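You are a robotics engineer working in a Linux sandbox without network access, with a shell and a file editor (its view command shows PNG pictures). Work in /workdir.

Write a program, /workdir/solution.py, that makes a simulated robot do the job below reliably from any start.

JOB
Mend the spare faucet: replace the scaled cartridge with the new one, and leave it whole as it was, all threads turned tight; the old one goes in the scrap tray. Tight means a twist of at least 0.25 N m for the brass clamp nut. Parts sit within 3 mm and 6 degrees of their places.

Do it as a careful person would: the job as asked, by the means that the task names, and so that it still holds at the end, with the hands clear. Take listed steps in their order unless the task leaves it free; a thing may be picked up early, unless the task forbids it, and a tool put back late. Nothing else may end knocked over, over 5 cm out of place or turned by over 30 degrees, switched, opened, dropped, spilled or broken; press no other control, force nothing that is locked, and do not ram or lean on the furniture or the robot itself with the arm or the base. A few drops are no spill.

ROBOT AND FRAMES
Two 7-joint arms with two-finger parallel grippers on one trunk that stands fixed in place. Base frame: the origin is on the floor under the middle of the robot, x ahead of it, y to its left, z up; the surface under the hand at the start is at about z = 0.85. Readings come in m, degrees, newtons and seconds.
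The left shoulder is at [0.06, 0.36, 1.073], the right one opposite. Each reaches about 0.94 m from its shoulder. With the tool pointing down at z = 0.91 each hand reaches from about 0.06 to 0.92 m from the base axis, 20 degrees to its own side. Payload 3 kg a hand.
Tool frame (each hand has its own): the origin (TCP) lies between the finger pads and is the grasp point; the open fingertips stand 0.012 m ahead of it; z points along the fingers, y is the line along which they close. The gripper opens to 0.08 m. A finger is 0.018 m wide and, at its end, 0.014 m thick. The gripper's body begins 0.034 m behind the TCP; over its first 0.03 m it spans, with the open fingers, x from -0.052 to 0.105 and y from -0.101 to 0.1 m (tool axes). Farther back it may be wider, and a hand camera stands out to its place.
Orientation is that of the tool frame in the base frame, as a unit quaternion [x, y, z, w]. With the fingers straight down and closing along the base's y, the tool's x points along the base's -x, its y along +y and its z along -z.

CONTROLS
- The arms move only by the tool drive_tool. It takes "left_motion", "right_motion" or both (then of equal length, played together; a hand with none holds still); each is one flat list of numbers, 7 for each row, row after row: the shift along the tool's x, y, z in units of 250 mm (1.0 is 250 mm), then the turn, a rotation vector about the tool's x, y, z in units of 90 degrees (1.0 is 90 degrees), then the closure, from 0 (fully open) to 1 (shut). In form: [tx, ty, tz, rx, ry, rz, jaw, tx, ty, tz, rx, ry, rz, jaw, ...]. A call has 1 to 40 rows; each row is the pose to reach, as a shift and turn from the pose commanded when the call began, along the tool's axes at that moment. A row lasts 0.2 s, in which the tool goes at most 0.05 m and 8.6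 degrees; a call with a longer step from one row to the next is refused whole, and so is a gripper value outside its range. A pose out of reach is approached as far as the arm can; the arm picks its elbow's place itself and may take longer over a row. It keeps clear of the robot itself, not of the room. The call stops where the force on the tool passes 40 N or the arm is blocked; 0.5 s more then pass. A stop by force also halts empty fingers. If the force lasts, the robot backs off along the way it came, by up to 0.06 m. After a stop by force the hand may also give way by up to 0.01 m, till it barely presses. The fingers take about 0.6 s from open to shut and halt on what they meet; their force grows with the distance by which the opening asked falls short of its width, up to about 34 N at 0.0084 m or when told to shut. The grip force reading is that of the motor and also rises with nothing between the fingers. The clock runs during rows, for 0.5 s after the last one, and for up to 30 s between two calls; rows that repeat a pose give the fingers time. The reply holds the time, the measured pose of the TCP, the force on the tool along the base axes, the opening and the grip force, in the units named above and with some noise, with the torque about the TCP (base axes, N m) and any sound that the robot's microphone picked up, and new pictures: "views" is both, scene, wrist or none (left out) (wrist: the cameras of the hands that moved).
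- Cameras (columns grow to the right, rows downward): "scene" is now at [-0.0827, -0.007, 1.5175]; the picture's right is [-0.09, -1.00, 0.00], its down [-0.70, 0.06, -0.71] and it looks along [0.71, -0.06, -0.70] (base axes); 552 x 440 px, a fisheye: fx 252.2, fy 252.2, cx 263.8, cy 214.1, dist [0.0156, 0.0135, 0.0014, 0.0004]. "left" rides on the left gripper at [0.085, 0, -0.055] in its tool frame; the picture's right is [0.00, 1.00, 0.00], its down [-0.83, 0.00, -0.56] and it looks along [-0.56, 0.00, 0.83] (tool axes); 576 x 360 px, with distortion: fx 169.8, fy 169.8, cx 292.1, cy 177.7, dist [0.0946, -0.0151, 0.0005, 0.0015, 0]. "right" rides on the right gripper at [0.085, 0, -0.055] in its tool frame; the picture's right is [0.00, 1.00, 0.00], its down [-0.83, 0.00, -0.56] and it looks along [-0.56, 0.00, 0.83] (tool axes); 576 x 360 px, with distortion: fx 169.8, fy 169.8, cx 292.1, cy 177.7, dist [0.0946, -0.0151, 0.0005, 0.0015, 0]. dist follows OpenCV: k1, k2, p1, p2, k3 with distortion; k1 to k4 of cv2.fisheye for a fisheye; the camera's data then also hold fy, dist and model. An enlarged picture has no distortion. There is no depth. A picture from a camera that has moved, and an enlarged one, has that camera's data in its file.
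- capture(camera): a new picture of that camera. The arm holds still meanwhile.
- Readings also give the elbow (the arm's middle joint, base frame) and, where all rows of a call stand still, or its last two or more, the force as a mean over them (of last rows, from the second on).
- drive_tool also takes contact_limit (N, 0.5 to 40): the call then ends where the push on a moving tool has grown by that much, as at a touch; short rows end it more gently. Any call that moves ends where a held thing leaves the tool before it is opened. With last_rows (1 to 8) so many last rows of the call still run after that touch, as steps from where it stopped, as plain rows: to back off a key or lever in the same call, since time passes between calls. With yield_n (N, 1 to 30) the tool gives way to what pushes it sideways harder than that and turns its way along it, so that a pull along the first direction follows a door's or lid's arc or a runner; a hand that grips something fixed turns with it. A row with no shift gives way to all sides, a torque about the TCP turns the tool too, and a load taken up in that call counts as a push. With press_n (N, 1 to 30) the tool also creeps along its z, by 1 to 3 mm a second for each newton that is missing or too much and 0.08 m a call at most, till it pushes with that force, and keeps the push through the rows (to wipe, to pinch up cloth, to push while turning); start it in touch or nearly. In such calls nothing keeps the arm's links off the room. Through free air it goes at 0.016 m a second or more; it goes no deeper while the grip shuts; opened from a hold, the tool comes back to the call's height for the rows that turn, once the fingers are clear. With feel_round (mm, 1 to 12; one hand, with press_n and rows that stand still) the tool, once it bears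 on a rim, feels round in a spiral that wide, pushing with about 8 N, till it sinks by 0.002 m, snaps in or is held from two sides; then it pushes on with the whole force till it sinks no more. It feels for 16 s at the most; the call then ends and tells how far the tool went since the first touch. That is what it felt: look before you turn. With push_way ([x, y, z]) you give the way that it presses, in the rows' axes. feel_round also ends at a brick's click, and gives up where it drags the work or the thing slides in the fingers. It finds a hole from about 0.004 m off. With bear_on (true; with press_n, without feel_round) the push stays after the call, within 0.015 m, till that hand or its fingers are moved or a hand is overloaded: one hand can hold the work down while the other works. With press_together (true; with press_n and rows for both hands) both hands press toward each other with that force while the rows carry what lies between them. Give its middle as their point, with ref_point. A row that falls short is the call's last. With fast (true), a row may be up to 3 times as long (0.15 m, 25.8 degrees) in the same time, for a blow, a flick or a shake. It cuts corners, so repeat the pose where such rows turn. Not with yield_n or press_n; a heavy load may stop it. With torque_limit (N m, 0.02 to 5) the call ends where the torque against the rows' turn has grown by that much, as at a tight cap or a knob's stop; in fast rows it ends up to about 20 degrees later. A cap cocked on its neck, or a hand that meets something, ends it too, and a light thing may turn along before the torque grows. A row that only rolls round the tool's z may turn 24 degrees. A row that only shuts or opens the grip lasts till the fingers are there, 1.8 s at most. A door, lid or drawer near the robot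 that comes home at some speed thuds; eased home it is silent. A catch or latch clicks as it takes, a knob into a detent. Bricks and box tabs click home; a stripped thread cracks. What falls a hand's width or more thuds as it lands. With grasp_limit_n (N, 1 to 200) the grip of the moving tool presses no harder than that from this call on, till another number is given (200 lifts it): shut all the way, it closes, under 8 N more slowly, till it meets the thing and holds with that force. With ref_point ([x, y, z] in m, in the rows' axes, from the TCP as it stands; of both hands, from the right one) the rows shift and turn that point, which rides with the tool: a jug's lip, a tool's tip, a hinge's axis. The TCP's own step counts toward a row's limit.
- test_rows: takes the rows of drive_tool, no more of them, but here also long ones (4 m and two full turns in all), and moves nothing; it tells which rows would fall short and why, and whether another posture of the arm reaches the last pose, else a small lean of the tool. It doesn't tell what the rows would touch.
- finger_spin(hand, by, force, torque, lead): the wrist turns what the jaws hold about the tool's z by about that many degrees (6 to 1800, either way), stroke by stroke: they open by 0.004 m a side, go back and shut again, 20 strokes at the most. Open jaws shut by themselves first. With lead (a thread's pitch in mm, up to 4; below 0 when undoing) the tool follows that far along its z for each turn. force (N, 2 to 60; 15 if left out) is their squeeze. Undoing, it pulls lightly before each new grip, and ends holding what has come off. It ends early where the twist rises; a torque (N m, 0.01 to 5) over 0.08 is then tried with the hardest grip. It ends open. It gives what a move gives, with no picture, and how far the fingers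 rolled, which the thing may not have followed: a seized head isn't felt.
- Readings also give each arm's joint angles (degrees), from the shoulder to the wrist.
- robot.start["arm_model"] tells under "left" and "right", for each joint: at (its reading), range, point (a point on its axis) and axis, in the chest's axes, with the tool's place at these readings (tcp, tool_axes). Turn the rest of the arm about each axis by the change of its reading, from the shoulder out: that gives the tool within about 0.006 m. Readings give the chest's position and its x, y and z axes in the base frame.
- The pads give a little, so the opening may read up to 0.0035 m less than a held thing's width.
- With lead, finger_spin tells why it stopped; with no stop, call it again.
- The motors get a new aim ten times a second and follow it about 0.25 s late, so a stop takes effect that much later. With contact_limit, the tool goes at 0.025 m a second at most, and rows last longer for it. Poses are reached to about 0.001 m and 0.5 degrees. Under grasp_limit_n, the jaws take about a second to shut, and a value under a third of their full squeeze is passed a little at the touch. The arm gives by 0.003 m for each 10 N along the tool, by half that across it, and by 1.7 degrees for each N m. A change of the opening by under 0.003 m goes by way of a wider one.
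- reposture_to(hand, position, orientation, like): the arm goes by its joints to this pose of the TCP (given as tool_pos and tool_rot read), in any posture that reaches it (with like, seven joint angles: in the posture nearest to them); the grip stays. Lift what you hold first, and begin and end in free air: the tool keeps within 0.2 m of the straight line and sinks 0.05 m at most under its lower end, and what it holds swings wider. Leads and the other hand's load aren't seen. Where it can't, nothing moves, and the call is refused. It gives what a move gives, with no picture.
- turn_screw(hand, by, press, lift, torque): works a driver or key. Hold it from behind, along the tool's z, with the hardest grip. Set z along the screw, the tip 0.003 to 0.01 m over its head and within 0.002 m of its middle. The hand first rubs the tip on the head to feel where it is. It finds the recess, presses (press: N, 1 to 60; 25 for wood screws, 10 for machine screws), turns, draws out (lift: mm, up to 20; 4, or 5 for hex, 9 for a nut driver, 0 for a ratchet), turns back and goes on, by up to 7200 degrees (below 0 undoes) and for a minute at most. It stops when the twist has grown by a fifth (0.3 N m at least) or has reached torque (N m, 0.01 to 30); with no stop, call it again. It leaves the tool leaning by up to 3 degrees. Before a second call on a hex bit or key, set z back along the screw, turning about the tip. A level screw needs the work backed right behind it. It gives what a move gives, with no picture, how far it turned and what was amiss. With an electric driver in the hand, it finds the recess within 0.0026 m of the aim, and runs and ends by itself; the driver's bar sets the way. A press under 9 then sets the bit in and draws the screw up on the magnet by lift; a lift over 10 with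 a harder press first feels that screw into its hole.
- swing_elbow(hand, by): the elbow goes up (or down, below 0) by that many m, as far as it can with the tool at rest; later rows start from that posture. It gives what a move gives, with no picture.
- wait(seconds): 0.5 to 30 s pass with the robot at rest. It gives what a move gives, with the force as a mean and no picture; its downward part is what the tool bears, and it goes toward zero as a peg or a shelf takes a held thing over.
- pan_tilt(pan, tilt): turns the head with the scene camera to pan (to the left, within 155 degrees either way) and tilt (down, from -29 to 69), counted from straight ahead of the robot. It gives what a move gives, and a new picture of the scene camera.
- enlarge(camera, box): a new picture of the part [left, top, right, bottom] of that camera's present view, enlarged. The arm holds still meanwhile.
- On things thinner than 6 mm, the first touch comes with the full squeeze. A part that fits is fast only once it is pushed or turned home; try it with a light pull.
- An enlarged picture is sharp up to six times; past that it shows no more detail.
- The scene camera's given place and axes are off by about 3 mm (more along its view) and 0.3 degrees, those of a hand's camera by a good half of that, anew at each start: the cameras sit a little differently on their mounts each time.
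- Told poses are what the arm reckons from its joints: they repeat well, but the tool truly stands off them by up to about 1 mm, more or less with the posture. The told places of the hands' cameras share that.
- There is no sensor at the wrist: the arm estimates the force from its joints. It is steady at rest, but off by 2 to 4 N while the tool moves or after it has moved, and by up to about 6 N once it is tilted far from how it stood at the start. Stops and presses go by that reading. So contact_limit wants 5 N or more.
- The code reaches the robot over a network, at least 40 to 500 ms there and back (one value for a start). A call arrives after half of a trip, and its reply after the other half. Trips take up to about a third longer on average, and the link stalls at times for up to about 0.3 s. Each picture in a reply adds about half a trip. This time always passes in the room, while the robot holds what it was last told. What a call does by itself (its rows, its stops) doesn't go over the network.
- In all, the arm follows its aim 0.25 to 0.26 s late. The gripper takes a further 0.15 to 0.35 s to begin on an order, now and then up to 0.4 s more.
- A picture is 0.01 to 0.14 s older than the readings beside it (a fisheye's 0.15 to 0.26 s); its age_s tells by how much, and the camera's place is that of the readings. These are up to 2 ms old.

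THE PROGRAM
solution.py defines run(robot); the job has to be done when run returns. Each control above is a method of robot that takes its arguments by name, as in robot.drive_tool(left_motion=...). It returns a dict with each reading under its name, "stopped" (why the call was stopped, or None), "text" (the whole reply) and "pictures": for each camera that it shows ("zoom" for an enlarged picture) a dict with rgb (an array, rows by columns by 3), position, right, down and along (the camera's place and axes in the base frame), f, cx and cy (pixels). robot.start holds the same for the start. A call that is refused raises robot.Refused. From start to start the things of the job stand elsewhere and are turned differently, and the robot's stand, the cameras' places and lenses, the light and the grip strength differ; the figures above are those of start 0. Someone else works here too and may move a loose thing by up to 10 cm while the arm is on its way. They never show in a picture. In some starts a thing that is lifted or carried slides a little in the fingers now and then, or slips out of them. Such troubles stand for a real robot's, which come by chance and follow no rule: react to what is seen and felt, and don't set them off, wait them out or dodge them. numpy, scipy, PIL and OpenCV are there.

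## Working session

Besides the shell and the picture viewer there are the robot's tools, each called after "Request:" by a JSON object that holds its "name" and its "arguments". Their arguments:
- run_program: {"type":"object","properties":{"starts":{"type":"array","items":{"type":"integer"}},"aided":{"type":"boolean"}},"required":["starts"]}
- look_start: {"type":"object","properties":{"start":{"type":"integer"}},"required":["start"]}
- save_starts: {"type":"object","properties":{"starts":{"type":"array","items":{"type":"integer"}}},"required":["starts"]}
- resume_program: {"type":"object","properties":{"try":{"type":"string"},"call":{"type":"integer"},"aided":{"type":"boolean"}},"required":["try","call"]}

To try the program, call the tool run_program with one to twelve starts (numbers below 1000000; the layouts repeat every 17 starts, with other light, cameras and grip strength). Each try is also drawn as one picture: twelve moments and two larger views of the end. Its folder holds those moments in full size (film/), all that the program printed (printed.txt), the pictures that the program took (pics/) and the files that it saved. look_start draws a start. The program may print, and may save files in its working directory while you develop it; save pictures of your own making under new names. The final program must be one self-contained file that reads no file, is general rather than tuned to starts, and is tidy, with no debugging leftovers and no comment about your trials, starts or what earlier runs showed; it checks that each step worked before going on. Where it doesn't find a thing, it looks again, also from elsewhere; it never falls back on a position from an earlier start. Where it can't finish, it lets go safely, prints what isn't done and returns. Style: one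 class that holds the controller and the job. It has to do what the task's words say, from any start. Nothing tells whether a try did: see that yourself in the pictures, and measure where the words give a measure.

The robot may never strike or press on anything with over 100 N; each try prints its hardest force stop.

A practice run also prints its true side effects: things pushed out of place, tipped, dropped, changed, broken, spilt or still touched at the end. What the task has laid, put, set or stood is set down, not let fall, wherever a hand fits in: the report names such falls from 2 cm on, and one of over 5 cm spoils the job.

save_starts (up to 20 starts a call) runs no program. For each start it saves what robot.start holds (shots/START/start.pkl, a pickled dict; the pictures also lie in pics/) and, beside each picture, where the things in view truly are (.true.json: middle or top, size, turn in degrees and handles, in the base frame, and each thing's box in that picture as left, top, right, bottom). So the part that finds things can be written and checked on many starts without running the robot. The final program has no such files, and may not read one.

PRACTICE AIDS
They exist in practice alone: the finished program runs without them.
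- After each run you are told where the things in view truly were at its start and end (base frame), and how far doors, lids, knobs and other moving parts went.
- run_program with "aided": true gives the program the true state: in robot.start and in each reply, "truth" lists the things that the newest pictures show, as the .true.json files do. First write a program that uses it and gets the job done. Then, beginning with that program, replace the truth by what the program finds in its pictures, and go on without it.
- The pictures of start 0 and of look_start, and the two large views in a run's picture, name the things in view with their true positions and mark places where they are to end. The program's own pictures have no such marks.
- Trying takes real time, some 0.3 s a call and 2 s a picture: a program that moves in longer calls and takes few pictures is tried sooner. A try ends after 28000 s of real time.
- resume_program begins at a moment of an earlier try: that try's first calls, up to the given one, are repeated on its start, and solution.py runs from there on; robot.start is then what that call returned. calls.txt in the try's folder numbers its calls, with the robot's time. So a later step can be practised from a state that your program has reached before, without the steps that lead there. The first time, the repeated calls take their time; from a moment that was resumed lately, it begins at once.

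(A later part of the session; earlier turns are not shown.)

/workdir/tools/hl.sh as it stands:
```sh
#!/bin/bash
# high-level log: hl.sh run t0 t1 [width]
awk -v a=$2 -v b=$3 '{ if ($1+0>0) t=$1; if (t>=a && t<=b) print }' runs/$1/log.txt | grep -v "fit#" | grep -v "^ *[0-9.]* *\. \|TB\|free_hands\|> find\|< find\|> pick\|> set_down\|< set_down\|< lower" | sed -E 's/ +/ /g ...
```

```bash
cd /workdir; sed -n 461,919p src/c_class.py
```

```text
            target = self.home(name)[1] + UP * PARTS[name].hold
            self.openings["left"] = WIDEST
            self.travel("left", (pointing_down(spout), target + UP * (STANDOFF + 0.01)))
            views = [self.look("left", target, 0.045)]
            self.face(spout - 100 * np.sign(self.wrist_yaw("left", self.aims["left"])[1]))
            views.append(self.look("left", target, 0.045))
            self.face(spout)
            fits = [self.fit_faucet(views, stack) for stack in (beneath, build_shape(BODY, *below, name))]
            whole, faucet = max(fits, key=itemgetter(0))
            if whole > self.convincing:
                turned = [(turn(UP, yaw) @ faucet[0], faucet[1]) for yaw in range(-30, 31, 2)]
                self.places[BODY] = search(views, beneath, turned, 0, (0, 0, 0, 0, 0, 3))[1]
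            for view in views:
                view.screens.append((beneath, self.places[BODY]))
            home = self.home(name)
            poses = [(turn(UP, yaw) @ home[0], home[1] + UP * height) for height in np.arange(0, 0.036, 0.0025)
                     for yaw in (range(-30, 31, 6) if name == LEVER else [0])]
            mark, pose = search(views, shape, poses, 0.006, (0.003, 0.003, 0.003, 5, 5, 5 * (name == LEVER)))
            if mark < self.convincing + 0.1:
                centred = home[0], home[1] - home[0] @ (PARTS[name].middle * [1, 1, 0])
                askew = hunt(views, name, shape, centred, 180, disc(0.036, 0.006, np.arange(-0.012, 0.055, 0.006)))
                mark, pose = askew if askew[0] > mark + 0.05 else (mark, pose)
            if max(whole, mark) > self.convincing:
                straight = (mark > self.convincing and lean(pose[0][:, 2]) < 8
                            and length((pose[1] - home[1])[:2]) < 0.004
                            and (name != LEVER or pose[0][:, 0] @ home[0][:, 0] > 0.8))
                self.set_mounted(below + [name] if straight else below)
                if mark > self.convincing and not straight:
                    self.places[name] = pose
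                return pose if straight else None
            self.find_faucet()
        raise RuntimeError("the top of the faucet does not look as it should")

    def in_hand(self, hand):
        """Measure how the held part sits between the fingers. False if the picture does not tell."""
        held, shape = self.held[hand], self.shapes[self.held[hand].name]
        view = self.look(hand, outward(chain(self.tool(hand), held.pose), UP * PARTS[held.name].hold), 0.042)
        expected = chain(view.tool, held.pose)
        mark, pose = search([view], shape, [expected], 0.005, (0.004, 0.004, 0.002, 1, 1 + 7 * (held.name == LEVER), 8),
                            view.tool[0][:, [0, 2, 1]], levels=(-0.003, 0, 0.003))
        if mark < self.convincing + 0.1:
            slid = hunt([view], held.name, shape, expected, 36, disc(0.018, 0.006, np.arange(-3, 3) * 0.006))
            mark, pose = slid if slid[0] > max(mark, self.convincing) + 0.08 else (mark, pose)
        if mark > self.convincing:
            held.pose = chain(invert(view.tool), pose)
        return mark > self.convincing

    def forget(self, name):
        """Give up a loose part's known place, and keep it only as a hint where to look."""
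        place = self.places.pop(name)
        self.last_seen[name] = outward(place, PARTS[name].middle)
        return place

    def screens(self):
        return [(self.shapes[name], place) for name, place in self.places.items()]

    def confirm(self, hand, name):
        """Check from where the hand is that a loose part lies at its known place, and correct that place."""
        known = self.forget(name)
        view = self.look(hand, self.last_seen[name], 0.048)
        view.screens += self.screens()
        poses = [(turn(UP, yaw) @ known[0], known[1]) for yaw in (-6, 0, 6)]
        mark, pose = search([view], self.shapes[name], poses, 0.014,
                            (0.005, 0.005, 0.003 * (hand == "right"), 1, 1, 6))
        if mark > self.convincing - 0.1:
            self.places[name] = pose
        return name in self.places

    def examine(self, name, spot):
        """Look closely round a spot from two sides for a part that may lie any way up; gives (agreement, pose)."""
        target = np.r_[spot[:2], COUNTER + 0.024]
        for hand in SIDE:
            tools = list(self.viewpoints(hand, target))
            seconds = [tool for most in (0.1, 0.6) for tool in tools if tool[0][:, 1] @ tools[0][0][:, 1] < most]
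            if not seconds:
                continue
            self.openings[hand], views = WIDEST, []
            for tool in (tools[0], seconds[0]):
                self.travel(hand, tool)
                views.append(self.look(hand, target, 0.07))
            for other in set(self.places) & set(PARTS):
                if (length(outward(self.places[other], PARTS[other].middle) - target) < 0.06
                        and search(views, self.shapes[other], [self.places[other]], 0.002, ANY_WAY)[0] < PASSABLE):
                    self.forget(other)
            for view in views:
                view.screens += self.screens()
            return hunt(views, name, self.shapes[name], (np.eye(3), target - PARTS[name].middle), 180,
                        disc(0.045, 0.006, np.arange(-4, 6) * 0.006))
        return 0, None

    def suspects(self, name, lookout):
        """Spots where the part's colour shows, or where the counter has changed since it was first seen."""
        evidence = 0
        for view, first in zip(self.overview(lookout), self.first_views[lookout]):
            now, shown = seen_from_above(view, view.tones, 0.018)
            change = now - seen_from_above(first, first.tones, 0.018)[0]
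            signs = np.clip(length((change - np.median(change[shown], axis=0)) * [1, 2]) / 0.15 - 0.5, 0, 1)
            if PARTS[name].colour != PLAIN:
                signs = 0.3 * signs + 2 * seen_from_above(view, view.colours == PARTS[name].colour, 0.018)[0]
            for other in set(self.places) & set(PARTS):
                shown &= distance_to(self.shapes[other], self.places[other], GRID + UP * 0.018) > 0.022
            for height in np.arange(0.1, 0.18, 0.01):
                ray = unit(self.places[BODY][1] + UP * height - view.eye)
                shown &= length(np.cross(GRID + UP * 0.018 - view.eye, ray)) > 0.03
            evidence = evidence + cv2.GaussianBlur((signs * shown).astype(np.float32), (0, 0), 3.5)
        behind, beside, _ = np.moveaxis(GRID - self.places[BODY][1], -1, 0)
        workplace = (behind > -0.38) & (behind < 0.15) & (beside > -0.55) & (beside < 0.3 - 0.6 * behind)
        return peaks(evidence * workplace * (self.leaflet_gap > -0.02), 0.15, 0.05, 4)

    def find(self, name):
        """Find a loose part, wherever on the counter it has got to."""
        sightings, tried = [(0, None)], []
        for lookout in LOOKOUTS:
            for spot in self.suspects(name, lookout) + [self.last_seen.get(name)] * (name in self.last_seen):
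                fresh = all(length((spot - other)[:2]) > 0.03 for other in tried)
                if fresh and sightings[-1][0] < self.convincing + 0.08:
                    tried.append(spot)
                    sightings.append(self.examine(name, spot))
            mark, pose = max(sightings, key=itemgetter(0))
            if mark > self.convincing + (0.03 if lookout != LOOKOUTS[-1] else -0.08):
                self.places[name] = pose
                return
        raise RuntimeError(f"the {name} is nowhere to be seen")

    def locate(self, name):
        """Find a loose part unless its place is known, and then any part that it has knocked aside."""
        known = set(self.places)
        if name not in known:
            self.find(name)
        for other in known - set(self.places):
            self.find(other)

    # Handling

    def grip(self, hand, name, pose, width):
        """Close on a part at a pose and check by the opening that it is held; a skewed grip has no set width."""
        opening = self.openings[hand]
        self.set_opening(hand, 0)
        least, most = (width - 0.004, width + 0.003) if width else (0.004, opening - 0.004)
        if not least < self.readings[f"{hand}_width"] < most:
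            self.set_opening(hand, opening)
            raise RuntimeError(f"the fingers did not close on the {name}")
        self.held[hand] = Record(name=name, width=width, pose=chain(invert(self.tool(hand)), pose))

    def release(self, hand):
        """Open the fingers a little; gives the pose in which the part was left."""
        pose = chain(self.tool(hand), self.held.pop(hand).pose)
        self.set_opening(hand, self.readings[f"{hand}_width"] + 0.018)
        return pose

    def approach(self, hand, tool):
        """Bring the open fingers round a part, ready to stop at a touch."""
        self.settle(hand, withdrawn(tool, 0.04))
        if self.move(hand, tool, 0.004, contact_limit=8) and length(self.tool(hand)[1] - tool[1]) > 0.003:
            raise RuntimeError("the fingers met something on their way in")

    def pick(self, name, hands):
        """Take a loose part up with the first of the hands that suits; gives that hand."""
        self.locate(name)
        plan, planned = self.plan_grasp(name, hands), self.places[name]
        if plan is None:
            del self.places[name]
            raise RuntimeError(f"no hand can get at the {name}")
        hand, tool = plan.hand, plan.tool
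        self.openings[hand] = plan.opening
        self.travel(hand, withdrawn(tool, STANDOFF))
        if not self.confirm(hand, name):
            raise RuntimeError(f"the {name} is no longer where it was")
        pose = self.places.pop(name)
        change = chain(pose, invert(planned))
        position = np.r_[outward(change, tool[1])[:2], tool[1][2]]
        self.failed_grasps.append(tool)
        self.approach(hand, (turn(UP, heading(change[0][:, 0])) @ tool[0], position))
        self.grip(hand, name, pose, plan.width)
        if self.move(hand, self.way_out(hand), 0.005, contact_limit=12):
            self.move(hand, (self.aims[hand][0], position), 0.005, contact_limit=12)
            self.release(hand)
            raise RuntimeError(f"the {name} is caught on something")
        self.failed_grasps.clear()
        self.in_hand(hand)
        return hand

    def lower(self, hand, spot, yaw, slant):
        """Set the held part on a spot by touch and let go; one that was set upright is checked to have stayed there."""
        name = self.held[hand].name
        self.travel(hand, raised(self.standing(hand, self.carrying(hand, yaw, slant), spot), HEADROOM))
        measured = self.in_hand(hand)
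        tool = self.standing(hand, self.carrying(hand, yaw, slant), spot)
        if measured and self.move(hand, raised(tool, 0.014), 0.005, contact_limit=10):
            self.room = np.minimum(self.room, length(GRID - spot) - 0.03).clip(0)
            raise RuntimeError(f"something is in the way of the {name}")
        fingers = self.hand_points(hand, tool, loaded=False)[:, 2].min() - spot[2]
        if not self.move(hand, raised(tool, -0.012 - fingers), 0.002, contact_limit=5):
            raise RuntimeError(f"the {name} did not touch down")
        self.places[name] = self.release(hand)
        self.back_off(hand)
        if slant:
            self.forget(name)
        else:
            self.confirm(hand, name)

    def set_down(self, hand, next_hand="left"):
        """Put the held part on bare counter within reach of the next hand, as near upright as the grip allows."""
        held = self.held[hand]
        slants = (0, 8, 16, 100, 180) if held.name in (OLD, NEW) else (0, 10, 20, 30, 38, 44, 90, 100, 110, 180)
        spots = self.free_spots({hand, next_hand}, self.places[BODY if next_hand == "left" else TRAY][1],
                                0.045 if lean(-held.pose[0][:, 2]) < 20 else 0.08)
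        plan = self.plan_set_down(hand, spots, slants)
        if plan is None:
            raise RuntimeError(f"there is no room to set the {held.name} down")
        self.lower(hand, *plan)

    def let_go(self, hand):
        """Lower the held part straight down until it bears on something, and leave it there."""
        name, depth = self.held[hand].name, self.hand_points(hand, self.aims[hand])[:, 2].min() - DEEPEST
        if self.move(hand, raised(self.aims[hand], -depth - 0.005), 0.002, contact_limit=6):
            self.last_seen[name] = self.release(hand)[1]
            self.back_off(hand)

    def fetch(self, name):
        """Get a part into the left hand, gripped from above: off the faucet, or by way of the counter if need be."""
        seated = None if name in self.places else self.inspect(name)
        if seated:
            return self.pull_off(name, seated)
        for _ in range(6):
            hand = self.pick(name, ["left", "right"])
            held = self.held[hand]
            square = held.width == PARTS[name].width and lean(-held.pose[0][:, 2]) < 15
            if hand == "left" and square and not self.backwards(hand):
                return
            self.set_down(hand)
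        raise RuntimeError(f"the {name} cannot be brought upright")

    def pull_off(self, name, seated):
        """Grip the part on top of the faucet and draw it off, undoing its thread if it has one."""
        part = PARTS[name]
        yaw = heading((seated if name == LEVER else self.places[BODY])[0][:, 0])
        self.openings["left"] = part.width + 0.02
        self.approach("left", (pointing_down(yaw), outward(seated, UP * part.hold)))
        if name == NUT:
            self.unscrew(seated)
        else:
            self.grip("left", name, seated, part.width)
            if self.move("left", raised(self.aims["left"], 0.012), 0.003, contact_limit=14):
                self.release("left")
                raise RuntimeError(f"the {name} does not come off")
        self.set_mounted(self.mounted[:-1])
        self.move("left", (self.aims["left"][0], self.home(NEW)[1] + UP * (0.085 + part.hold)), 0.012)
        self.in_hand("left")

    def regrip_nut(self, height, end):
        """With open fingers, roll to one end of the wrist's range and grip the nut at a height over its seat."""
        nut = raised(self.home(NUT), height)
        self.roll("left", self.wrist_play("left")[end])
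        self.settle("left", (pointing_down(swing_and_yaw(self.aims["left"][0])[1]), nut[1] + UP * PARTS[NUT].hold))
        self.grip("left", NUT, nut, PARTS[NUT].width)

    def unscrew(self, seated):
        """Undo the nut stroke by stroke under a light pull; ends holding it just clear of its thread."""
        height = max(seated[1][2] - self.home(NUT)[1][2], 0)
        for _ in range(10):
            self.regrip_nut(height, 0)
            stroke = self.wrist_play("left")[1]
            self.roll("left", stroke, THREAD_PITCH * stroke / 360, preload=0.0012,
                      torque_limit=0.45 if height > 0.001 else 1.2)
            height += THREAD_PITCH * (stroke - self.wrist_play("left")[1]) / 360 * (height < THREAD_LENGTH)
            if height > THREAD_LENGTH - 0.0004 and not self.move("left", raised(self.aims["left"], 0.012), 0.002,
                                                                 contact_limit=8):
                return
            self.release("left")
        raise RuntimeError("the clamp nut does not come off its thread")

    def insert(self, name):
        """Lower the held part onto the faucet and push it home; the nut is left on the mouth of its thread."""
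        rest = THREAD_LENGTH * (name == NUT)
        for _ in range(3):
            yaw = heading(self.places[BODY][0][:, 0])
            top = self.home(name)[1] + UP * PARTS[name].entry
            self.travel("left", self.standing("left", self.carrying("left", yaw), top + UP * 0.05))
            mark, faucet = self.fit_faucet([self.look("left", top - UP * 0.008, 0.042)], self.shapes[BODY])
            if mark < self.convincing:
                self.set_down("left")
                self.find_faucet()
                raise RuntimeError("the faucet was not where it had been")
            self.places[BODY] = faucet
            if not self.in_hand("left"):
                raise RuntimeError(f"the {name} is not seen between the fingers")
            held = self.held["left"].pose
            rotation = self.carrying("left", yaw)
            if name == LEVER:
                rotation = turn(UP, heading(faucet[0][:, 0]) - heading(rotation @ held[0][:, 0])) @ rotation
            tool = rotation, self.home(name)[1] + UP * rest - rotation @ held[1]
            self.settle("left", raised(tool, PARTS[name].entry - rest + 0.008))
            self.snapped = False
            self.move("left", raised(tool, -0.003), 0.002, contact_limit=6)
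            if self.tool("left")[1][2] > tool[1][2] + 0.007:
                self.drive("left", [self.aims["left"]], press_n=10, feel_round=3)
            if self.tool("left")[1][2] < tool[1][2] + 0.007:
                if name != NUT:
                    self.push(tool[1][2])
                if name in (NEW, NUT) or self.snapped:
                    self.release("left")
                    self.set_mounted(self.mounted + [name])
                    return
            self.move("left", raised(self.aims["left"], 0.05), 0.012)
        raise RuntimeError(f"the {name} does not go on")

    def push(self, level):
        """Press the held part down to just beyond a height of the tool, then ease off."""
        self.move("left", raised(self.aims["left"], level - 0.004 - self.aims["left"][1][2]), 0.0015, contact_limit=14)
        self.move("left", raised(self.aims["left"], self.tool("left")[1][2] - self.aims["left"][1][2]))

    def tighten(self, slack):
        """Turn the held nut on in short steps; gives the greatest twist read, less what the free hand reads."""
        twists = []
        while len(twists) < 8 and max(twists, default=0) < TIGHT + 1.5 * TWIST_MARGIN:
            self.roll("left", -4)
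            twists.append(self.readings["left_ft_torque"][2] - slack)
        return max(twists)

    def screw_down(self):
        """Run the nut down its thread stroke by stroke until it seats and takes more than the twist asked for."""
        height, slacks = THREAD_LENGTH, []
        for _ in range(10):
            slacks.append(self.readings["left_ft_torque"][2])
            self.regrip_nut(height, 1)
            stroke = self.wrist_play("left")[0] + 30
            sink, before = min(-THREAD_PITCH * stroke / 360, height), self.wrist_play("left")[1]
            seated = self.roll("left", stroke, -sink, preload=-0.001, torque_limit=0.3)
            height = max(height - THREAD_PITCH * (self.wrist_play("left")[1] - before) / 360, 0)
            twist = self.tighten(np.mean(slacks)) if seated and height < THREAD_PITCH else 0
            self.release("left")
            if twist > TIGHT + TWIST_MARGIN:
                print(f"The clamp nut took a twist of {twist:.2f} N m.")
                return
        raise RuntimeError("the clamp nut does not get tight")

    def in_tray(self, name):
        self.locate(name)
        middle = inward(self.places[TRAY], outward(self.places[name], PARTS[name].middle))
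        return (abs(middle) < (0.07, 0.05, 0.04)).all()

    def plan_tray(self, hand):
        spots = outward(self.places[TRAY], np.array(sorted(lattice((-45, 45), (-30, 30), (4, 4)), key=length)))
        return self.plan_set_down(hand, spots, (0, 100), on_counter=False)

    def free_hands(self, put_away):
        """After trouble: get clear of the work and put away whatever is still held."""
        for hand in SIDE:
            if hand in self.held and self.held[hand].name in self.mounted:
                self.release(hand)
            if self.lift_needed(hand, self.aims[hand]) > 0.02:
                clear = self.way_out(hand) if hand in self.held else withdrawn(self.aims[hand], STANDOFF)
                if self.reaches(hand, clear):
                    self.move(hand, clear, 0.012)
            if hand in self.held:
                put_away(hand)

    # The job: each step gives True once the pictures show that it is done.

    def survey(self, name):
        """Find the faucet, the tray and the spare, and stand the spare up while the counter is still clear."""
        if not self.mount_errors["left"].any():
            self.find_faucet()
            self.calibrate()
            for lookout in LOOKOUTS[1:]:
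                self.overview(lookout)
        if TRAY not in self.places:
            self.find_tray()
        self.locate(name)
        if lean(self.places[name][0][:, 2]) < 15:
            return True
        self.set_down(self.pick(name, ["left", "right"]))
        return False

    def take_off(self, name):
        self.fetch(name)
        self.set_down("left")
        self.locate(name)
        return True

    def scrap(self, name):
        """Set the part down in the tray, passing it over the counter to the hand that reaches there."""
        self.find_tray()
        hands = sorted(SIDE, key=lambda side: length(self.shoulders[side] - self.places[TRAY][1]))
        hand, seated = "left", None if name in self.places else self.inspect(name)
        if seated:
            self.pull_off(name, seated)
        elif self.in_tray(name) and not self.plan_grasp(name, hands):
            return True
        else:
            hand = self.pick(name, hands)
        plan = self.plan_tray(hand)
        if plan is None:
            self.set_down(hand, OTHER[hand])
            return False
        self.lower(hand, *plan)
        self.find_tray([hand, OTHER[hand]])
        return self.in_tray(name)

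    def is_home(self, name):
        pose = self.inspect(name)
        if pose is None:
            return False
        rotation, shift = chain(invert(self.home(name)), pose)
        return length(shift) < 0.002 and length(rotation_vector(rotation) * [1, 1, name == LEVER]) < 4

    def put_on(self, name):
        self.fetch(name)
        self.insert(name)
        if name == NUT:
            self.screw_down()
        self.back_off("left")
        return self.is_home(name)

    def persist(self, step, name):
        """Repeat a step until it is done, clearing the hands after each mishap."""
        for _ in range(12):
            try:
                if step(name):
                    return
            except RuntimeError as trouble:
                print(f"{trouble}; taking the step up again")
                self.recover()
        raise RuntimeError("too many attempts")

    def recover(self):
        for put_away in (self.set_down, self.set_down, self.set_down, self.let_go):
            try:
                self.free_hands(put_away)
            except RuntimeError as trouble:
                print(trouble)
            if not self.held:
                return
        raise RuntimeError("the hands cannot be freed")

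    def run(self):
        steps = [("find", self.survey, NEW)]
        steps += [("take off", self.take_off, name) for name in (LEVER, COVER, NUT)]
        steps += [("scrap", self.scrap, OLD)]
        steps += [("fit", self.put_on, name) for name in (NEW, NUT, COVER, LEVER)]
        try:
            while steps:
                self.persist(*steps[0][1:])
                steps.pop(0)
        except Exception as trouble:
            print(f"Stopped: {trouble}. Not done: " + ", ".join(f"{verb} the {name}" for verb, _, name in steps))
        try:
            self.recover()
            for hand in SIDE:
                self.rest(hand)
        except (RuntimeError, self.robot.Refused) as trouble:
            print(f"The hands are not clear: {trouble}")
        if not steps:
            print("The faucet is mended.")


def run(robot):
    FaucetRepair(robot).run()
```

```bash
cd /workdir; for s in 38 40; do echo "== $s"; ls -la runs/027_start$s | head -20; tail -5 runs/027_start$s/printed.txt | cut -c1-250; tail -8 runs/027_start$s/log.txt | cut -c1-200; tail -3 runs/027_start$s/calls.txt | cut -c1-200; done; cat src/dev.py
```

```text
== 38
total 1512
drwxr-xr-x   4 agent agent    4096 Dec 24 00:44 .
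drwxr-xr-x 127 agent agent    4096 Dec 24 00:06 ..
-rw-r--r--   1 agent agent   14845 Jan  1  1970 calls.txt
drwxr-xr-x   2 agent agent    4096 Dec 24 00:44 film
-rw-r--r--   1 agent agent 1295375 Jan  1  1970 film.png
-rw-r--r--   1 agent agent  106609 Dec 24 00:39 log.txt
drwxr-xr-x   2 agent agent   20480 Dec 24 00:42 pics
-rw-r--r--   1 agent agent       0 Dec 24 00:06 printed.txt
-rw-r--r--   1 agent agent   85386 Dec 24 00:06 solution.py
1254.2    < in_hand True [-1.7 -0.2 21.7] lean 5.3@175 x@-154.3 cpu 0.2 
1254.2   < pick chrome cover left  cpu 11.4   TRUE [599. 129. 924.] tilt 0 yaw -19.0 z [0.907, 0.942]
1254.2   > insert chrome cover
1258.6    . 633 drive l 18  [ 669.3  150.  1059.6] y-92.4 t5.2 F [-0.9, 0.0, -1.3] Tz -0.01 w 0.0484 44.0 j [22, 18, -2, 96, -5, 67, -70] 
1258.6    fit#177 v[198] 0.70 [669.5 149.9 850. ] lean 0.0@0 x@-92.3
1258.6     fit#178 v[199] 0.78 [ 669.3  150.8 1038.2] lean 1.3@-76 x@113.2
1258.6    < in_hand True [-1.4 -0.3 21.6] lean 5.3@175 x@-154.3 cpu 0.1 
1260.3    . 636 drive l 3  [ 669.1  149.8 1018.2] y-92.4 t5.2 F [-0.6, -0.1, -0.2]
673 1362.3 s drive_tool
674 1362.3 s enlarge
675 1364.0 s drive_tool
== 40
total 1432
drwxr-xr-x   4 agent agent    4096 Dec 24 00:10 .
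drwxr-xr-x 127 agent agent    4096 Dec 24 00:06 ..
-rw-r--r--   1 agent agent    1350 Jan  1  1970 calls.txt
drwxr-xr-x   2 agent agent    4096 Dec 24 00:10 film
-rw-r--r--   1 agent agent 1348668 Jan  1  1970 film.png
-rw-r--r--   1 agent agent    8192 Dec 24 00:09 log.txt
drwxr-xr-x   2 agent agent    4096 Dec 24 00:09 pics
-rw-r--r--   1 agent agent       0 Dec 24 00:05 printed.txt
-rw-r--r--   1 agent agent   85386 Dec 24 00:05 solution.py
  96.3   < inspect lever   cpu 23.1   TRUE [552.  35. 864.] tilt 90 yaw -95.0 z [0.841, 0.888]
  96.3   > pick lever (left, right)
  96.3    > find lever
 122.7      . 62 drive l 14  [ 549.8   81.  1200.7] y-0.1 t14.9 F [0.8, -1.3, -0.5] Tz 0.12 w 0.0799 0.0 j [14, 10, 15, 85, 4, 98, 29] 
 123.8     < suspects lever ([512.  56. 850.], [552.   0. 850.], [816. 160. 850.], [552.  88. 850.])  cpu 0.3   TRUE [552.  35. 864.] tilt 90 yaw -95.0 z [0.841, 0.888]
 123.8     > examine lever [512.  56. 850.]
 127.4      . 66 drive l 11  [498.7  56.4 963.9] y0.0 t0.3 F [-0.7, -1.1, 0.5] Tz 0.16 w 0.0799 0.1 j [17, 6, 18, 129, -2, 46, 36] 
 130.8      . 68 drive l 13  [511.8  69.7 964.2]
67 127.5 s enlarge
68 130.8 s drive_tool
69 130.9 s enlarge


# ---- development wrapper (logging only) ----
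import contextlib, traceback, pickle, time, sys
np.set_printoptions(precision=1, suppress=True, linewidth=200)
TN={LEVER:'faucet lever',COVER:'chrome cover',NUT:'brass clamp nut',OLD:'scaled cartridge',NEW:'cartridge',BODY:'faucet body'}
def fp(p):
    return f'{p[1]*1e3} lean {lean(p[0][:,2]):.1f}@{heading(p[0][:,2]):.0f} x@{heading(p[0][:,0]):.1f}'
def fa(a):
    if isinstance(a,tuple) and len(a)==2 and getattr(a[0],'shape',0)==(3,3): return fp(a)
    if isinstance(a,(tuple,list)): return '('+', '.join(fa(x) for x in a[:4])+')'
    if isinstance(a,np.ndarray): return str(a*1e3)
    if isinstance(a,Record): return ' '.join(f'{k}={fa(v)}' for k,v in vars(a).items())
    if isinstance(a,float): return f'{a:.4g}'
    return str(a)
class Dev(FaucetRepair):
    def __init__(s,robot):
        s.depth=0; s.truth={}; s.views=[]; s.fits=[]; s.n=0; s.touched=set()
        super().__init__(robot)
    def log(s,*a): print(f"{s.readings['time_s']:6.1f}",' '*s.depth,*a)
    def call(s,control,**k):
        s.touched|={TN[h.name] for h in s.held.values()}
        o=super().call(control,**k); s.n+=1
        for t in o.get('truth') or []:
            p=s.truth.get(t['name']); s.truth[t['name']]=t
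            if p and 'centre' in t and length(np.subtract(p['centre'],t['centre']))>.004 and t['name'] not in s.touched: s.log('MOVED',t['name'],p['centre'],p['tilt'],'->',t['centre'],t['tilt'])
            if t['name'] not in [TN[h.name] for h in s.held.values()]: s.touched.discard(t['name'])
        s.touched|={TN[h.name] for h in s.held.values()}
        h='right' if 'right_motion' in k or k.get('hand')=='right' else 'left'
        if control not in('enlarge','pan_tilt','wait','test_rows'):
            sw,yw=swing_and_yaw(s.tool(h)[0])
            s.log('.',s.n,control[:5],h[0],len(k.get(h+'_motion',[]))//7,{a:b for a,b in k.items() if 'motion' not in a} or '',s.tool(h)[1]*1e3,f'y{yw:.1f} t{length(sw):.1f}','F',o[h+'_contact_force'],'Tz',o[h+'_ft_torque'][2],'w',o[h+'_width'],o[h+'_gripper_force'],'j',[round(j) for j in o[h+'_joint angles']],(o['stopped'] or '')[:110],*[l for l in o['text'].split('\n') if 'heard' in l or 'short' in l])
        if control=='enlarge': s.pic=o['pictures']['zoom']
        return o
    def look(s,camera,target,half):
        v=super().look(camera,target,half); v.id=len(s.views)
        s.views.append(dict(pic=s.pic,eye=v.eye,cast=s.casts[camera],cam=camera,tool=getattr(v,'tool',None),screens=v.screens,truth=dict(s.truth),by=sys._getframe(1).f_code.co_name,t=s.readings['time_s']))
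        return v
    def persist(s,*a):
        try: return super().persist(*a)
        except Exception:
            for l in traceback.format_exc().split('\n')[-12:]: s.log('TB',l)
            raise
    def tr(s,name):
        t=s.truth.get(TN.get(name))
        return f"  TRUE {np.array(t['centre'])*1e3} tilt {t['tilt']} yaw {t['yaw']} z {t['foot_top_z']}" if t else ''
def traced(name):
    inner=getattr(FaucetRepair,name)
    def f(s,*a,**k):
        quiet=name in('tighten','suspects','plan_grasp','plan_set_down','is_home','in_hand','confirm','release','grip')
        if not quiet: s.log('>',name,*[fa(x) for x in a])
        s.depth+=1; t0=time.process_time()
        try: r=inner(s,*a,**k)
        finally: s.depth-=1
        part=[x for x in a if isinstance(x,str) and x in TN]
        extra=fp((s.held[a[0]].pose[0]*[[-1],[1],[-1]],s.held[a[0]].pose[1])) if name=='in_hand' else s.mount_errors['left']*1e3 if name=='calibrate' else ''
        s.log('<',name,*part,fa(r) if r is not None else '',extra,f'cpu {time.process_time()-t0:.1f}',s.tr(part[0]) if part else '')
        return r
    setattr(Dev,name,f)
for _n in 'survey take_off scrap put_on find_faucet find_tray calibrate inspect in_hand confirm examine suspects find pick lower set_down pull_off unscrew insert screw_down tighten plan_grasp plan_set_down free_hands is_home hand_over'.split():
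    if hasattr(FaucetRepair,_n): traced(_n)
_search=search
def search(views,shape,poses,radius,*a,**k):
    r=_search(views,shape,poses,radius,*a,**k)
    DEV.fits.append(dict(views=[v.id for v in views],eyes=[v.eye for v in views],shape=shape,pose=r[1],mark=r[0],args=(poses,radius,a,k)))
    DEV.log(f'fit#{len(DEV.fits)-1} v{[v.id for v in views]} {r[0]:.2f}',fp(r[1]))
    return r
_hunt=hunt
def hunt(views,name,shape,*a):
    global search
    keep=search; search=_search
    try: r=_hunt(views,name,shape,*a)
    finally: search=keep
    DEV.fits.append(dict(views=[v.id for v in views],eyes=[v.eye for v in views],shape=shape,pose=r[1],mark=r[0],args=None))
    DEV.log(f'hunt#{len(DEV.fits)-1} v{[v.id for v in views]} {r[0]:.2f}',fp(r[1]))
    return r
def job(x): x.run()
def run(robot):
    global DEV
    DEV=x=Dev(robot)
    with open('log.txt','w') as f, contextlib.redirect_stdout(f):
        try: job(x)
        except Exception: print('CRASH',traceback.format_exc())
    pickle.dump(dict(views=x.views,fits=x.fits,room=x.room,leaflet=x.leaflet_gap,places=x.places),open('rec.pkl','wb'))
    print('\n'.join(l[:110] for l in open('log.txt').read().split('\n') if l and not l[:6].strip().replace('.','').isdigit())[-500:])
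```

```bash
cd /workdir; tools/hl.sh 027_start33 1369 1800 190 | head -70
```

```text
1369.3 INJECT cover
the cover slipped out of the fingers; taking the step up again
1374.6 > put_on cover
1374.6 > inspect cover
1377.1 MOVED cover [-0.266, 1.988, 0.025] 90 -> [-0.311, 2.086, 0.025] 90
1380.1 MOVED cover [-0.311, 2.086, 0.025] 90 -> [-0.45, 2.393, 0.025] 90
1382.9 hunt#147 v[158, 159] 0.32 [ 588.2 71.4 1028.8] lean 111.5@180 x@-91.2
1382.9 < inspect cover TRUE [-450. 2393. 25.] tilt 90 yaw 110.0 z [-0.01, 0.059]
1393.9 < suspects cover ([508. 84. 850.], [412. 164. 850.], [516. 32. 850.], [492. 132. 850.]) TRUE [-450. 2393. 25.] tilt 90 yaw 110.0 z [-0.01, 0.059]
1393.9 > examine cover [508. 84. 850.]
1407.0 hunt#148 v[162, 163] 0.35 [527.4 102.9 857. ] lean 65.0@172 x@5.6
1407.0 < examine cover (0.3515, [527.4 102.9 857. ] lean 65.0@172 x@5.6) TRUE [-450. 2393. 25.] tilt 90 yaw 110.0 z [-0.01, 0.059]
1407.0 > examine cover [412. 164. 850.]
1419.2 hunt#149 v[164, 165] 0.33 [386.3 168.8 881.4] lean 39.8@180 x@0.4
1419.2 < examine cover (0.3323, [386.3 168.8 881.4] lean 39.8@180 x@0.4) TRUE [-450. 2393. 25.] tilt 90 yaw 110.0 z [-0.01, 0.059]
1419.2 > examine cover [516. 32. 850.]
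1434.1 hunt#150 v[166, 167] 0.38 [486. 64.8 870.7] lean 121.1@-8 x@-179.9
1434.1 < examine cover (0.383, [486. 64.8 870.7] lean 121.1@-8 x@-179.9) TRUE [-450. 2393. 25.] tilt 90 yaw 110.0 z [-0.01, 0.059]
1434.1 > examine cover [492. 132. 850.]
1446.8 hunt#151 v[168, 169] 0.39 [530.5 96.2 857.4] lean 77.6@172 x@16.4
1446.8 < examine cover (0.3868, [530.5 96.2 857.4] lean 77.6@172 x@16.4) TRUE [-450. 2393. 25.] tilt 90 yaw 110.0 z [-0.01, 0.059]
1446.8 > examine cover [ 572.5 63.2 1074.3]
1461.0 hunt#152 v[170, 171] 0.26 [561.2 38.8 896.4] lean 91.2@172 x@85.5
1461.0 < examine cover (0.259, [561.2 38.8 896.4] lean 91.2@172 x@85.5) TRUE [-450. 2393. 25.] tilt 90 yaw 110.0 z [-0.01, 0.059]
1471.8 < suspects cover ([508. 88. 850.], [408. 164. 850.], [504. 140. 850.], [228. 464. 850.]) TRUE [-450. 2393. 25.] tilt 90 yaw 110.0 z [-0.01, 0.059]
1471.8 > examine cover [228. 464. 850.]
1471.8 < examine cover (0, None) TRUE [-450. 2393. 25.] tilt 90 yaw 110.0 z [-0.01, 0.059]
1480.7 < suspects cover ([508. 88. 850.], [412. 160. 850.], [524. 40. 850.], [564. 416. 850.]) TRUE [-450. 2393. 25.] tilt 90 yaw 110.0 z [-0.01, 0.059]
1480.7 > examine cover [564. 416. 850.]
1492.7 hunt#153 v[176, 177] 0.42 [540.3 456.9 906. ] lean 99.2@-13 x@103.1
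1492.7 < examine cover (0.4234, [540.3 456.9 906. ] lean 99.2@-13 x@103.1) TRUE [-450. 2393. 25.] tilt 90 yaw 110.0 z [-0.01, 0.059]
1492.7 < plan_grasp cover cost=47.12 hand=left tool=[560.5 452.3 902.6] lean 130.0@167 x@167.2 opening=0.0688 width=0.0488 TRUE [-450. 2393. 25.] tilt 90 yaw 110.0 z [-0.01, 0.059]
1503.3 < confirm cover True TRUE [-450. 2393. 25.] tilt 90 yaw 110.0 z [-0.01, 0.059]
the fingers did not close on the cover; taking the step up again
1515.1 > put_on cover
1515.1 > inspect cover
1525.9 hunt#159 v[179, 180] 0.39 [ 590.2 63.8 1021.2] lean 110.5@177 x@-84.1
1525.9 < inspect cover TRUE [-450. 2393. 25.] tilt 90 yaw 110.0 z [-0.01, 0.059]
1536.9 < suspects cover ([508. 88. 850.], [412. 164. 850.], [524. 40. 850.], [492. 136. 850.]) TRUE [-450. 2393. 25.] tilt 90 yaw 110.0 z [-0.01, 0.059]
1536.9 > examine cover [508. 88. 850.]
1549.8 hunt#160 v[183, 184] 0.36 [487.5 93.2 857.7] lean 53.6@-8 x@14.3
1549.8 < examine cover (0.3562, [487.5 93.2 857.7] lean 53.6@-8 x@14.3) TRUE [-450. 2393. 25.] tilt 90 yaw 110.0 z [-0.01, 0.059]
1549.8 > examine cover [412. 164. 850.]
1562.1 hunt#161 v[185, 186] 0.37 [383.3 137.3 877. ] lean 48.8@-180 x@0.2
1562.1 < examine cover (0.3679, [383.3 137.3 877. ] lean 48.8@-180 x@0.2) TRUE [-450. 2393. 25.] tilt 90 yaw 110.0 z [-0.01, 0.059]
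1562.1 > examine cover [524. 40. 850.]
1576.8 hunt#162 v[187, 188] 0.38 [484.1 70.4 875.5] lean 58.9@-8 x@1.1
1576.8 < examine cover (0.376, [484.1 70.4 875.5] lean 58.9@-8 x@1.1) TRUE [-450. 2393. 25.] tilt 90 yaw 110.0 z [-0.01, 0.059]
1576.8 > examine cover [492. 136. 850.]
1589.5 hunt#163 v[189, 190] 0.44 [501.2 106.9 861.6] lean 102.0@-8 x@118.7
1589.5 < examine cover (0.4399, [501.2 106.9 861.6] lean 102.0@-8 x@118.7) TRUE [-450. 2393. 25.] tilt 90 yaw 110.0 z [-0.01, 0.059]
1589.5 > examine cover [557.6 452.9 903.1]
1602.9 hunt#164 v[191, 192] 0.41 [568.2 449.6 900.8] lean 108.6@167 x@160.3
1602.9 < examine cover (0.408, [568.2 449.6 900.8] lean 108.6@167 x@160.3) TRUE [-450. 2393. 25.] tilt 90 yaw 110.0 z [-0.01, 0.059]
1613.3 < suspects cover ([508. 88. 850.], [408. 164. 850.], [504. 140. 850.], [524. 40. 850.]) TRUE [-450. 2393. 25.] tilt 90 yaw 110.0 z [-0.01, 0.059]
1622.2 < suspects cover ([508. 84. 850.], [412. 164. 850.], [492. 132. 850.], [524. 36. 850.]) TRUE [-450. 2393. 25.] tilt 90 yaw 110.0 z [-0.01, 0.059]
1622.2 < plan_grasp cover cost=131.7 hand=left tool=[521.6 103.9 865. ] lean 180.0@82 x@171.8 opening=0.0688 width=0.0488 TRUE [-450. 2393. 25.] tilt 90 yaw 110.0 z [-0.01, 0.059]
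1628.6 < confirm cover False TRUE [-450. 2393. 25.] tilt 90 yaw 110.0 z [-0.01, 0.059]
the cover is no longer where it was; taking the step up again
1631.8 > put_on cover
1631.8 > inspect cover
1641.8 hunt#170 v[198, 199] 0.38 [ 597. 58.2 1004.8] lean 110.7@178 x@-83.4
1641.8 < inspect cover TRUE [-450. 2393. 25.] tilt 90 yaw 110.0 z [-0.01, 0.059]
1654.4 < suspects cover ([508. 88. 850.], [412. 164. 850.], [524. 40. 850.], [492. 136. 850.]) TRUE [-450. 2393. 25.] tilt 90 yaw 110.0 z [-0.01, 0.059]
1654.4 > examine cover [508. 88. 850.]
1667.3 hunt#171 v[202, 203] 0.36 [470.3 48.5 862. ] lean 76.9@87 x@-1.0
1667.3 < examine cover (0.3551, [470.3 48.5 862. ] lean 76.9@87 x@-1.0) TRUE [-450. 2393. 25.] tilt 90 yaw 110.0 z [-0.01, 0.059]
1667.3 > examine cover [412. 164. 850.]
1679.6 hunt#172 v[204, 205] 0.35 [395. 126.5 890.3] lean 48.3@-179 x@-0.3
1679.6 < examine cover (0.3501, [395. 126.5 890.3] lean 48.3@-179 x@-0.3) TRUE [-450. 2393. 25.] tilt 90 yaw 110.0 z [-0.01, 0.059]
```

```bash
cd /workdir; tools/hl.sh 027_start34 2743 3000 190 | head -40; echo ======; tools/hl.sh 027_start39 223 600 190 | head -40
```

```text
2743.2 INJECT cover
the cover slipped out of the fingers; taking the step up again
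2748.2 > put_on cover
2748.2 > inspect cover
2755.8 hunt#238 v[289, 290] 0.42 [ 694.9 59.3 1021.5] lean 110.2@-177 x@-78.9
2755.8 < inspect cover TRUE [239. 669. 17.] tilt 0 yaw 11.0
2767.2 < suspects cover ([464. 60. 850.], [828. 4. 850.], [ 480. -224. 850.], [824. 56. 850.]) TRUE [239. 669. 17.] tilt 0 yaw 11.0
2767.2 > examine cover [464. 60. 850.]
2776.0 hunt#239 v[293, 294] 0.35 [407.6 78.6 894.7] lean 99.8@-0 x@178.3
2776.0 < examine cover (0.3465, [407.6 78.6 894.7] lean 99.8@-0 x@178.3) TRUE [239. 669. 17.] tilt 0 yaw 11.0
2776.0 > examine cover [828. 4. 850.]
2776.0 < examine cover (0, None) TRUE [239. 669. 17.] tilt 0 yaw 11.0
2776.0 > examine cover [ 480. -224. 850.]
2789.1 hunt#240 v[295, 296] 0.47 [ 477. -188.9 854.8] lean 63.4@-44 x@21.3
2789.1 < examine cover (0.4722, [ 477. -188.9 854.8] lean 63.4@-44 x@21.3) TRUE [239. 669. 17.] tilt 0 yaw 11.0
2789.1 > examine cover [824. 56. 850.]
2803.3 hunt#241 v[297, 298] 0.37 [835.6 33.1 885.4] lean 45.9@-10 x@-0.6
2803.3 < examine cover (0.3698, [835.6 33.1 885.4] lean 45.9@-10 x@-0.6) TRUE [239. 669. 17.] tilt 0 yaw 11.0
2803.3 > examine cover [ 687.1 69. 1115.7]
2816.7 hunt#242 v[299, 300] 0.00 [700.4 31.9 875. ] lean 56.4@22 x@-14.5
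2816.7 < examine cover (0, [700.4 31.9 875. ] lean 56.4@22 x@-14.5) TRUE [239. 669. 17.] tilt 0 yaw 11.0
2826.0 < suspects cover ([460. 64. 850.], [ 796. -164. 850.], [328. 604. 850.], [ 484. -212. 850.]) TRUE [239. 669. 17.] tilt 0 yaw 11.0
2826.0 > examine cover [ 796. -164. 850.]
2841.5 hunt#243 v[303, 304] 0.42 [ 800.4 -142.7 864.7] lean 30.8@-10 x@5.3
2841.5 < examine cover (0.4223, [ 800.4 -142.7 864.7] lean 30.8@-10 x@5.3) TRUE [239. 669. 17.] tilt 0 yaw 11.0
2841.5 > examine cover [328. 604. 850.]
2857.7 hunt#244 v[305, 306] 0.36 [276.8 610.1 856.7] lean 78.3@0 x@-17.0
2857.7 < examine cover (0.3626, [276.8 610.1 856.7] lean 78.3@0 x@-17.0) TRUE [239. 669. 17.] tilt 0 yaw 11.0
2871.6 < suspects cover ([460. 56. 850.], [ 472. -244. 850.], [ 496. -200. 850.], [ 468. -296. 850.]) TRUE [239. 669. 17.] tilt 0 yaw 11.0
2871.6 > examine cover [ 468. -296. 850.]
2880.5 hunt#245 v[309, 310] 0.33 [ 429. -336.5 919.4] lean 114.5@-0 x@-164.8
2880.5 < examine cover (0.3293, [ 429. -336.5 919.4] lean 114.5@-0 x@-164.8) TRUE [239. 669. 17.] tilt 0 yaw 11.0
2880.5 < plan_grasp cover cost=32.23 hand=left tool=[ 490.5 -201.9 866.4] lean 170.0@136 x@-44.1 opening=0.0688 width=0.0488 TRUE [239. 669. 17.] tilt 0 yaw 11.0
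2890.6 < confirm cover False TRUE [239. 669. 17.] tilt 0 yaw 11.0
the cover is no longer where it was; taking the step up again
2890.6 > put_on cover
2890.6 > inspect cover
2914.8 hunt#251 v[312, 313] 0.37 [ 695.5 59.3 1017.1] lean 109.2@-177 x@-79.4
2914.8 < inspect cover TRUE [239. 669. 17.] tilt 0 yaw 11.0
2926.7 < suspects cover ([464. 60. 850.], [548. 484. 850.], [500. 512. 850.], [592. 456. 850.]) TRUE [239. 669. 17.] tilt 0 yaw 11.0
======
 223.9 INJECT cover
the cover slipped out of the fingers; taking the step up again
 228.3 > take_off cover
 228.3 > inspect cover
 235.4 hunt#34 v[34, 35] 0.38 [ 721. 78.4 1019.6] lean 109.6@-161 x@-62.4
 235.4 < inspect cover TRUE [423. 581. 24.] tilt 90 yaw 64.0 z [-0.007, 0.055]
 245.0 < suspects cover ([872. 60. 850.], [872. 8. 850.], [ 776. -328. 850.], [824. 80. 850.]) TRUE [423. 581. 24.] tilt 90 yaw 64.0 z [-0.007, 0.055]
 245.0 > examine cover [872. 60. 850.]
 254.3 hunt#35 v[38, 39] 0.45 [917.7 79. 908.8] lean 131.6@153 x@124.9
 254.3 < examine cover (0.452, [917.7 79. 908.8] lean 131.6@153 x@124.9) TRUE [423. 581. 24.] tilt 90 yaw 64.0 z [-0.007, 0.055]
 254.3 > examine cover [872. 8. 850.]
 254.3 < examine cover (0, None) TRUE [423. 581. 24.] tilt 90 yaw 64.0 z [-0.007, 0.055]
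 254.3 > examine cover [ 776. -328. 850.]
 271.2 hunt#36 v[40, 41] 0.37 [ 777.6 -355.3 854.6] lean 63.4@90 x@-0.2
 271.2 < examine cover (0.3745, [ 777.6 -355.3 854.6] lean 63.4@90 x@-0.2) TRUE [423. 581. 24.] tilt 90 yaw 64.0 z [-0.007, 0.055]
 271.2 > examine cover [824. 80. 850.]
 298.7 hunt#37 v[42, 43] 0.42 [844.4 47.4 863.4] lean 45.0@-0 x@0.5
 298.7 < examine cover (0.4188, [844.4 47.4 863.4] lean 45.0@-0 x@0.5) TRUE [423. 581. 24.] tilt 90 yaw 64.0 z [-0.007, 0.055]
 298.7 > examine cover [ 647. 67.7 1052.6]
 322.8 hunt#38 v[44, 45] 0.35 [605.9 96.2 901.3] lean 99.4@-90 x@0.1
 322.8 < examine cover (0.3494, [605.9 96.2 901.3] lean 99.4@-90 x@0.1) TRUE [423. 581. 24.] tilt 90 yaw 64.0 z [-0.007, 0.055]
 338.8 < suspects cover ([ 864. -160. 850.], [ 848. -112. 850.], [348. 624. 850.], [548. 336. 850.]) TRUE [423. 581. 24.] tilt 90 yaw 64.0 z [-0.007, 0.055]
 338.8 > examine cover [ 864. -160. 850.]
 351.7 hunt#39 v[48, 49] 0.40 [ 905.6 -193.4 920.7] lean 141.5@180 x@179.9
 351.7 < examine cover (0.4044, [ 905.6 -193.4 920.7] lean 141.5@180 x@179.9) TRUE [423. 581. 24.] tilt 90 yaw 64.0 z [-0.007, 0.055]
 351.7 > examine cover [ 848. -112. 850.]
 363.4 hunt#40 v[50, 51] 0.43 [837.9 -66.7 879. ] lean 51.6@-0 x@-0.0
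 363.4 < examine cover (0.4314, [837.9 -66.7 879. ] lean 51.6@-0 x@-0.0) TRUE [423. 581. 24.] tilt 90 yaw 64.0 z [-0.007, 0.055]
 363.4 > examine cover [348. 624. 850.]
 385.3 hunt#41 v[52, 53] 0.48 [311.2 663.4 885.3] lean 60.8@0 x@0.5
 385.3 < examine cover (0.4815, [311.2 663.4 885.3] lean 60.8@0 x@0.5) TRUE [423. 581. 24.] tilt 90 yaw 64.0 z [-0.007, 0.055]
 385.3 > examine cover [548. 336. 850.]
 398.2 hunt#42 v[54, 55] 0.53 [571.5 375.1 869.3] lean 111.0@179 x@162.7
 398.2 < examine cover (0.5315, [571.5 375.1 869.3] lean 111.0@179 x@162.7) TRUE [423. 581. 24.] tilt 90 yaw 64.0 z [-0.007, 0.055]
 398.2 < plan_grasp cover cost=74.66 hand=left tool=[551.9 375.4 861.8] lean 160.0@-1 x@179.0 opening=0.0688 width=0.0488 TRUE [423. 581. 24.] tilt 90 yaw 64.0 z [-0.007, 0.055]
 406.9 < confirm cover False TRUE [423. 581. 24.] tilt 90 yaw 64.0 z [-0.007, 0.055]
the cover is no longer where it was; taking the step up again
 406.9 > take_off cover
 406.9 > inspect cover
 415.9 hunt#48 v[57, 58] 0.36 [ 724.2 71.1 1010.7] lean 109.3@-161 x@-63.2
```

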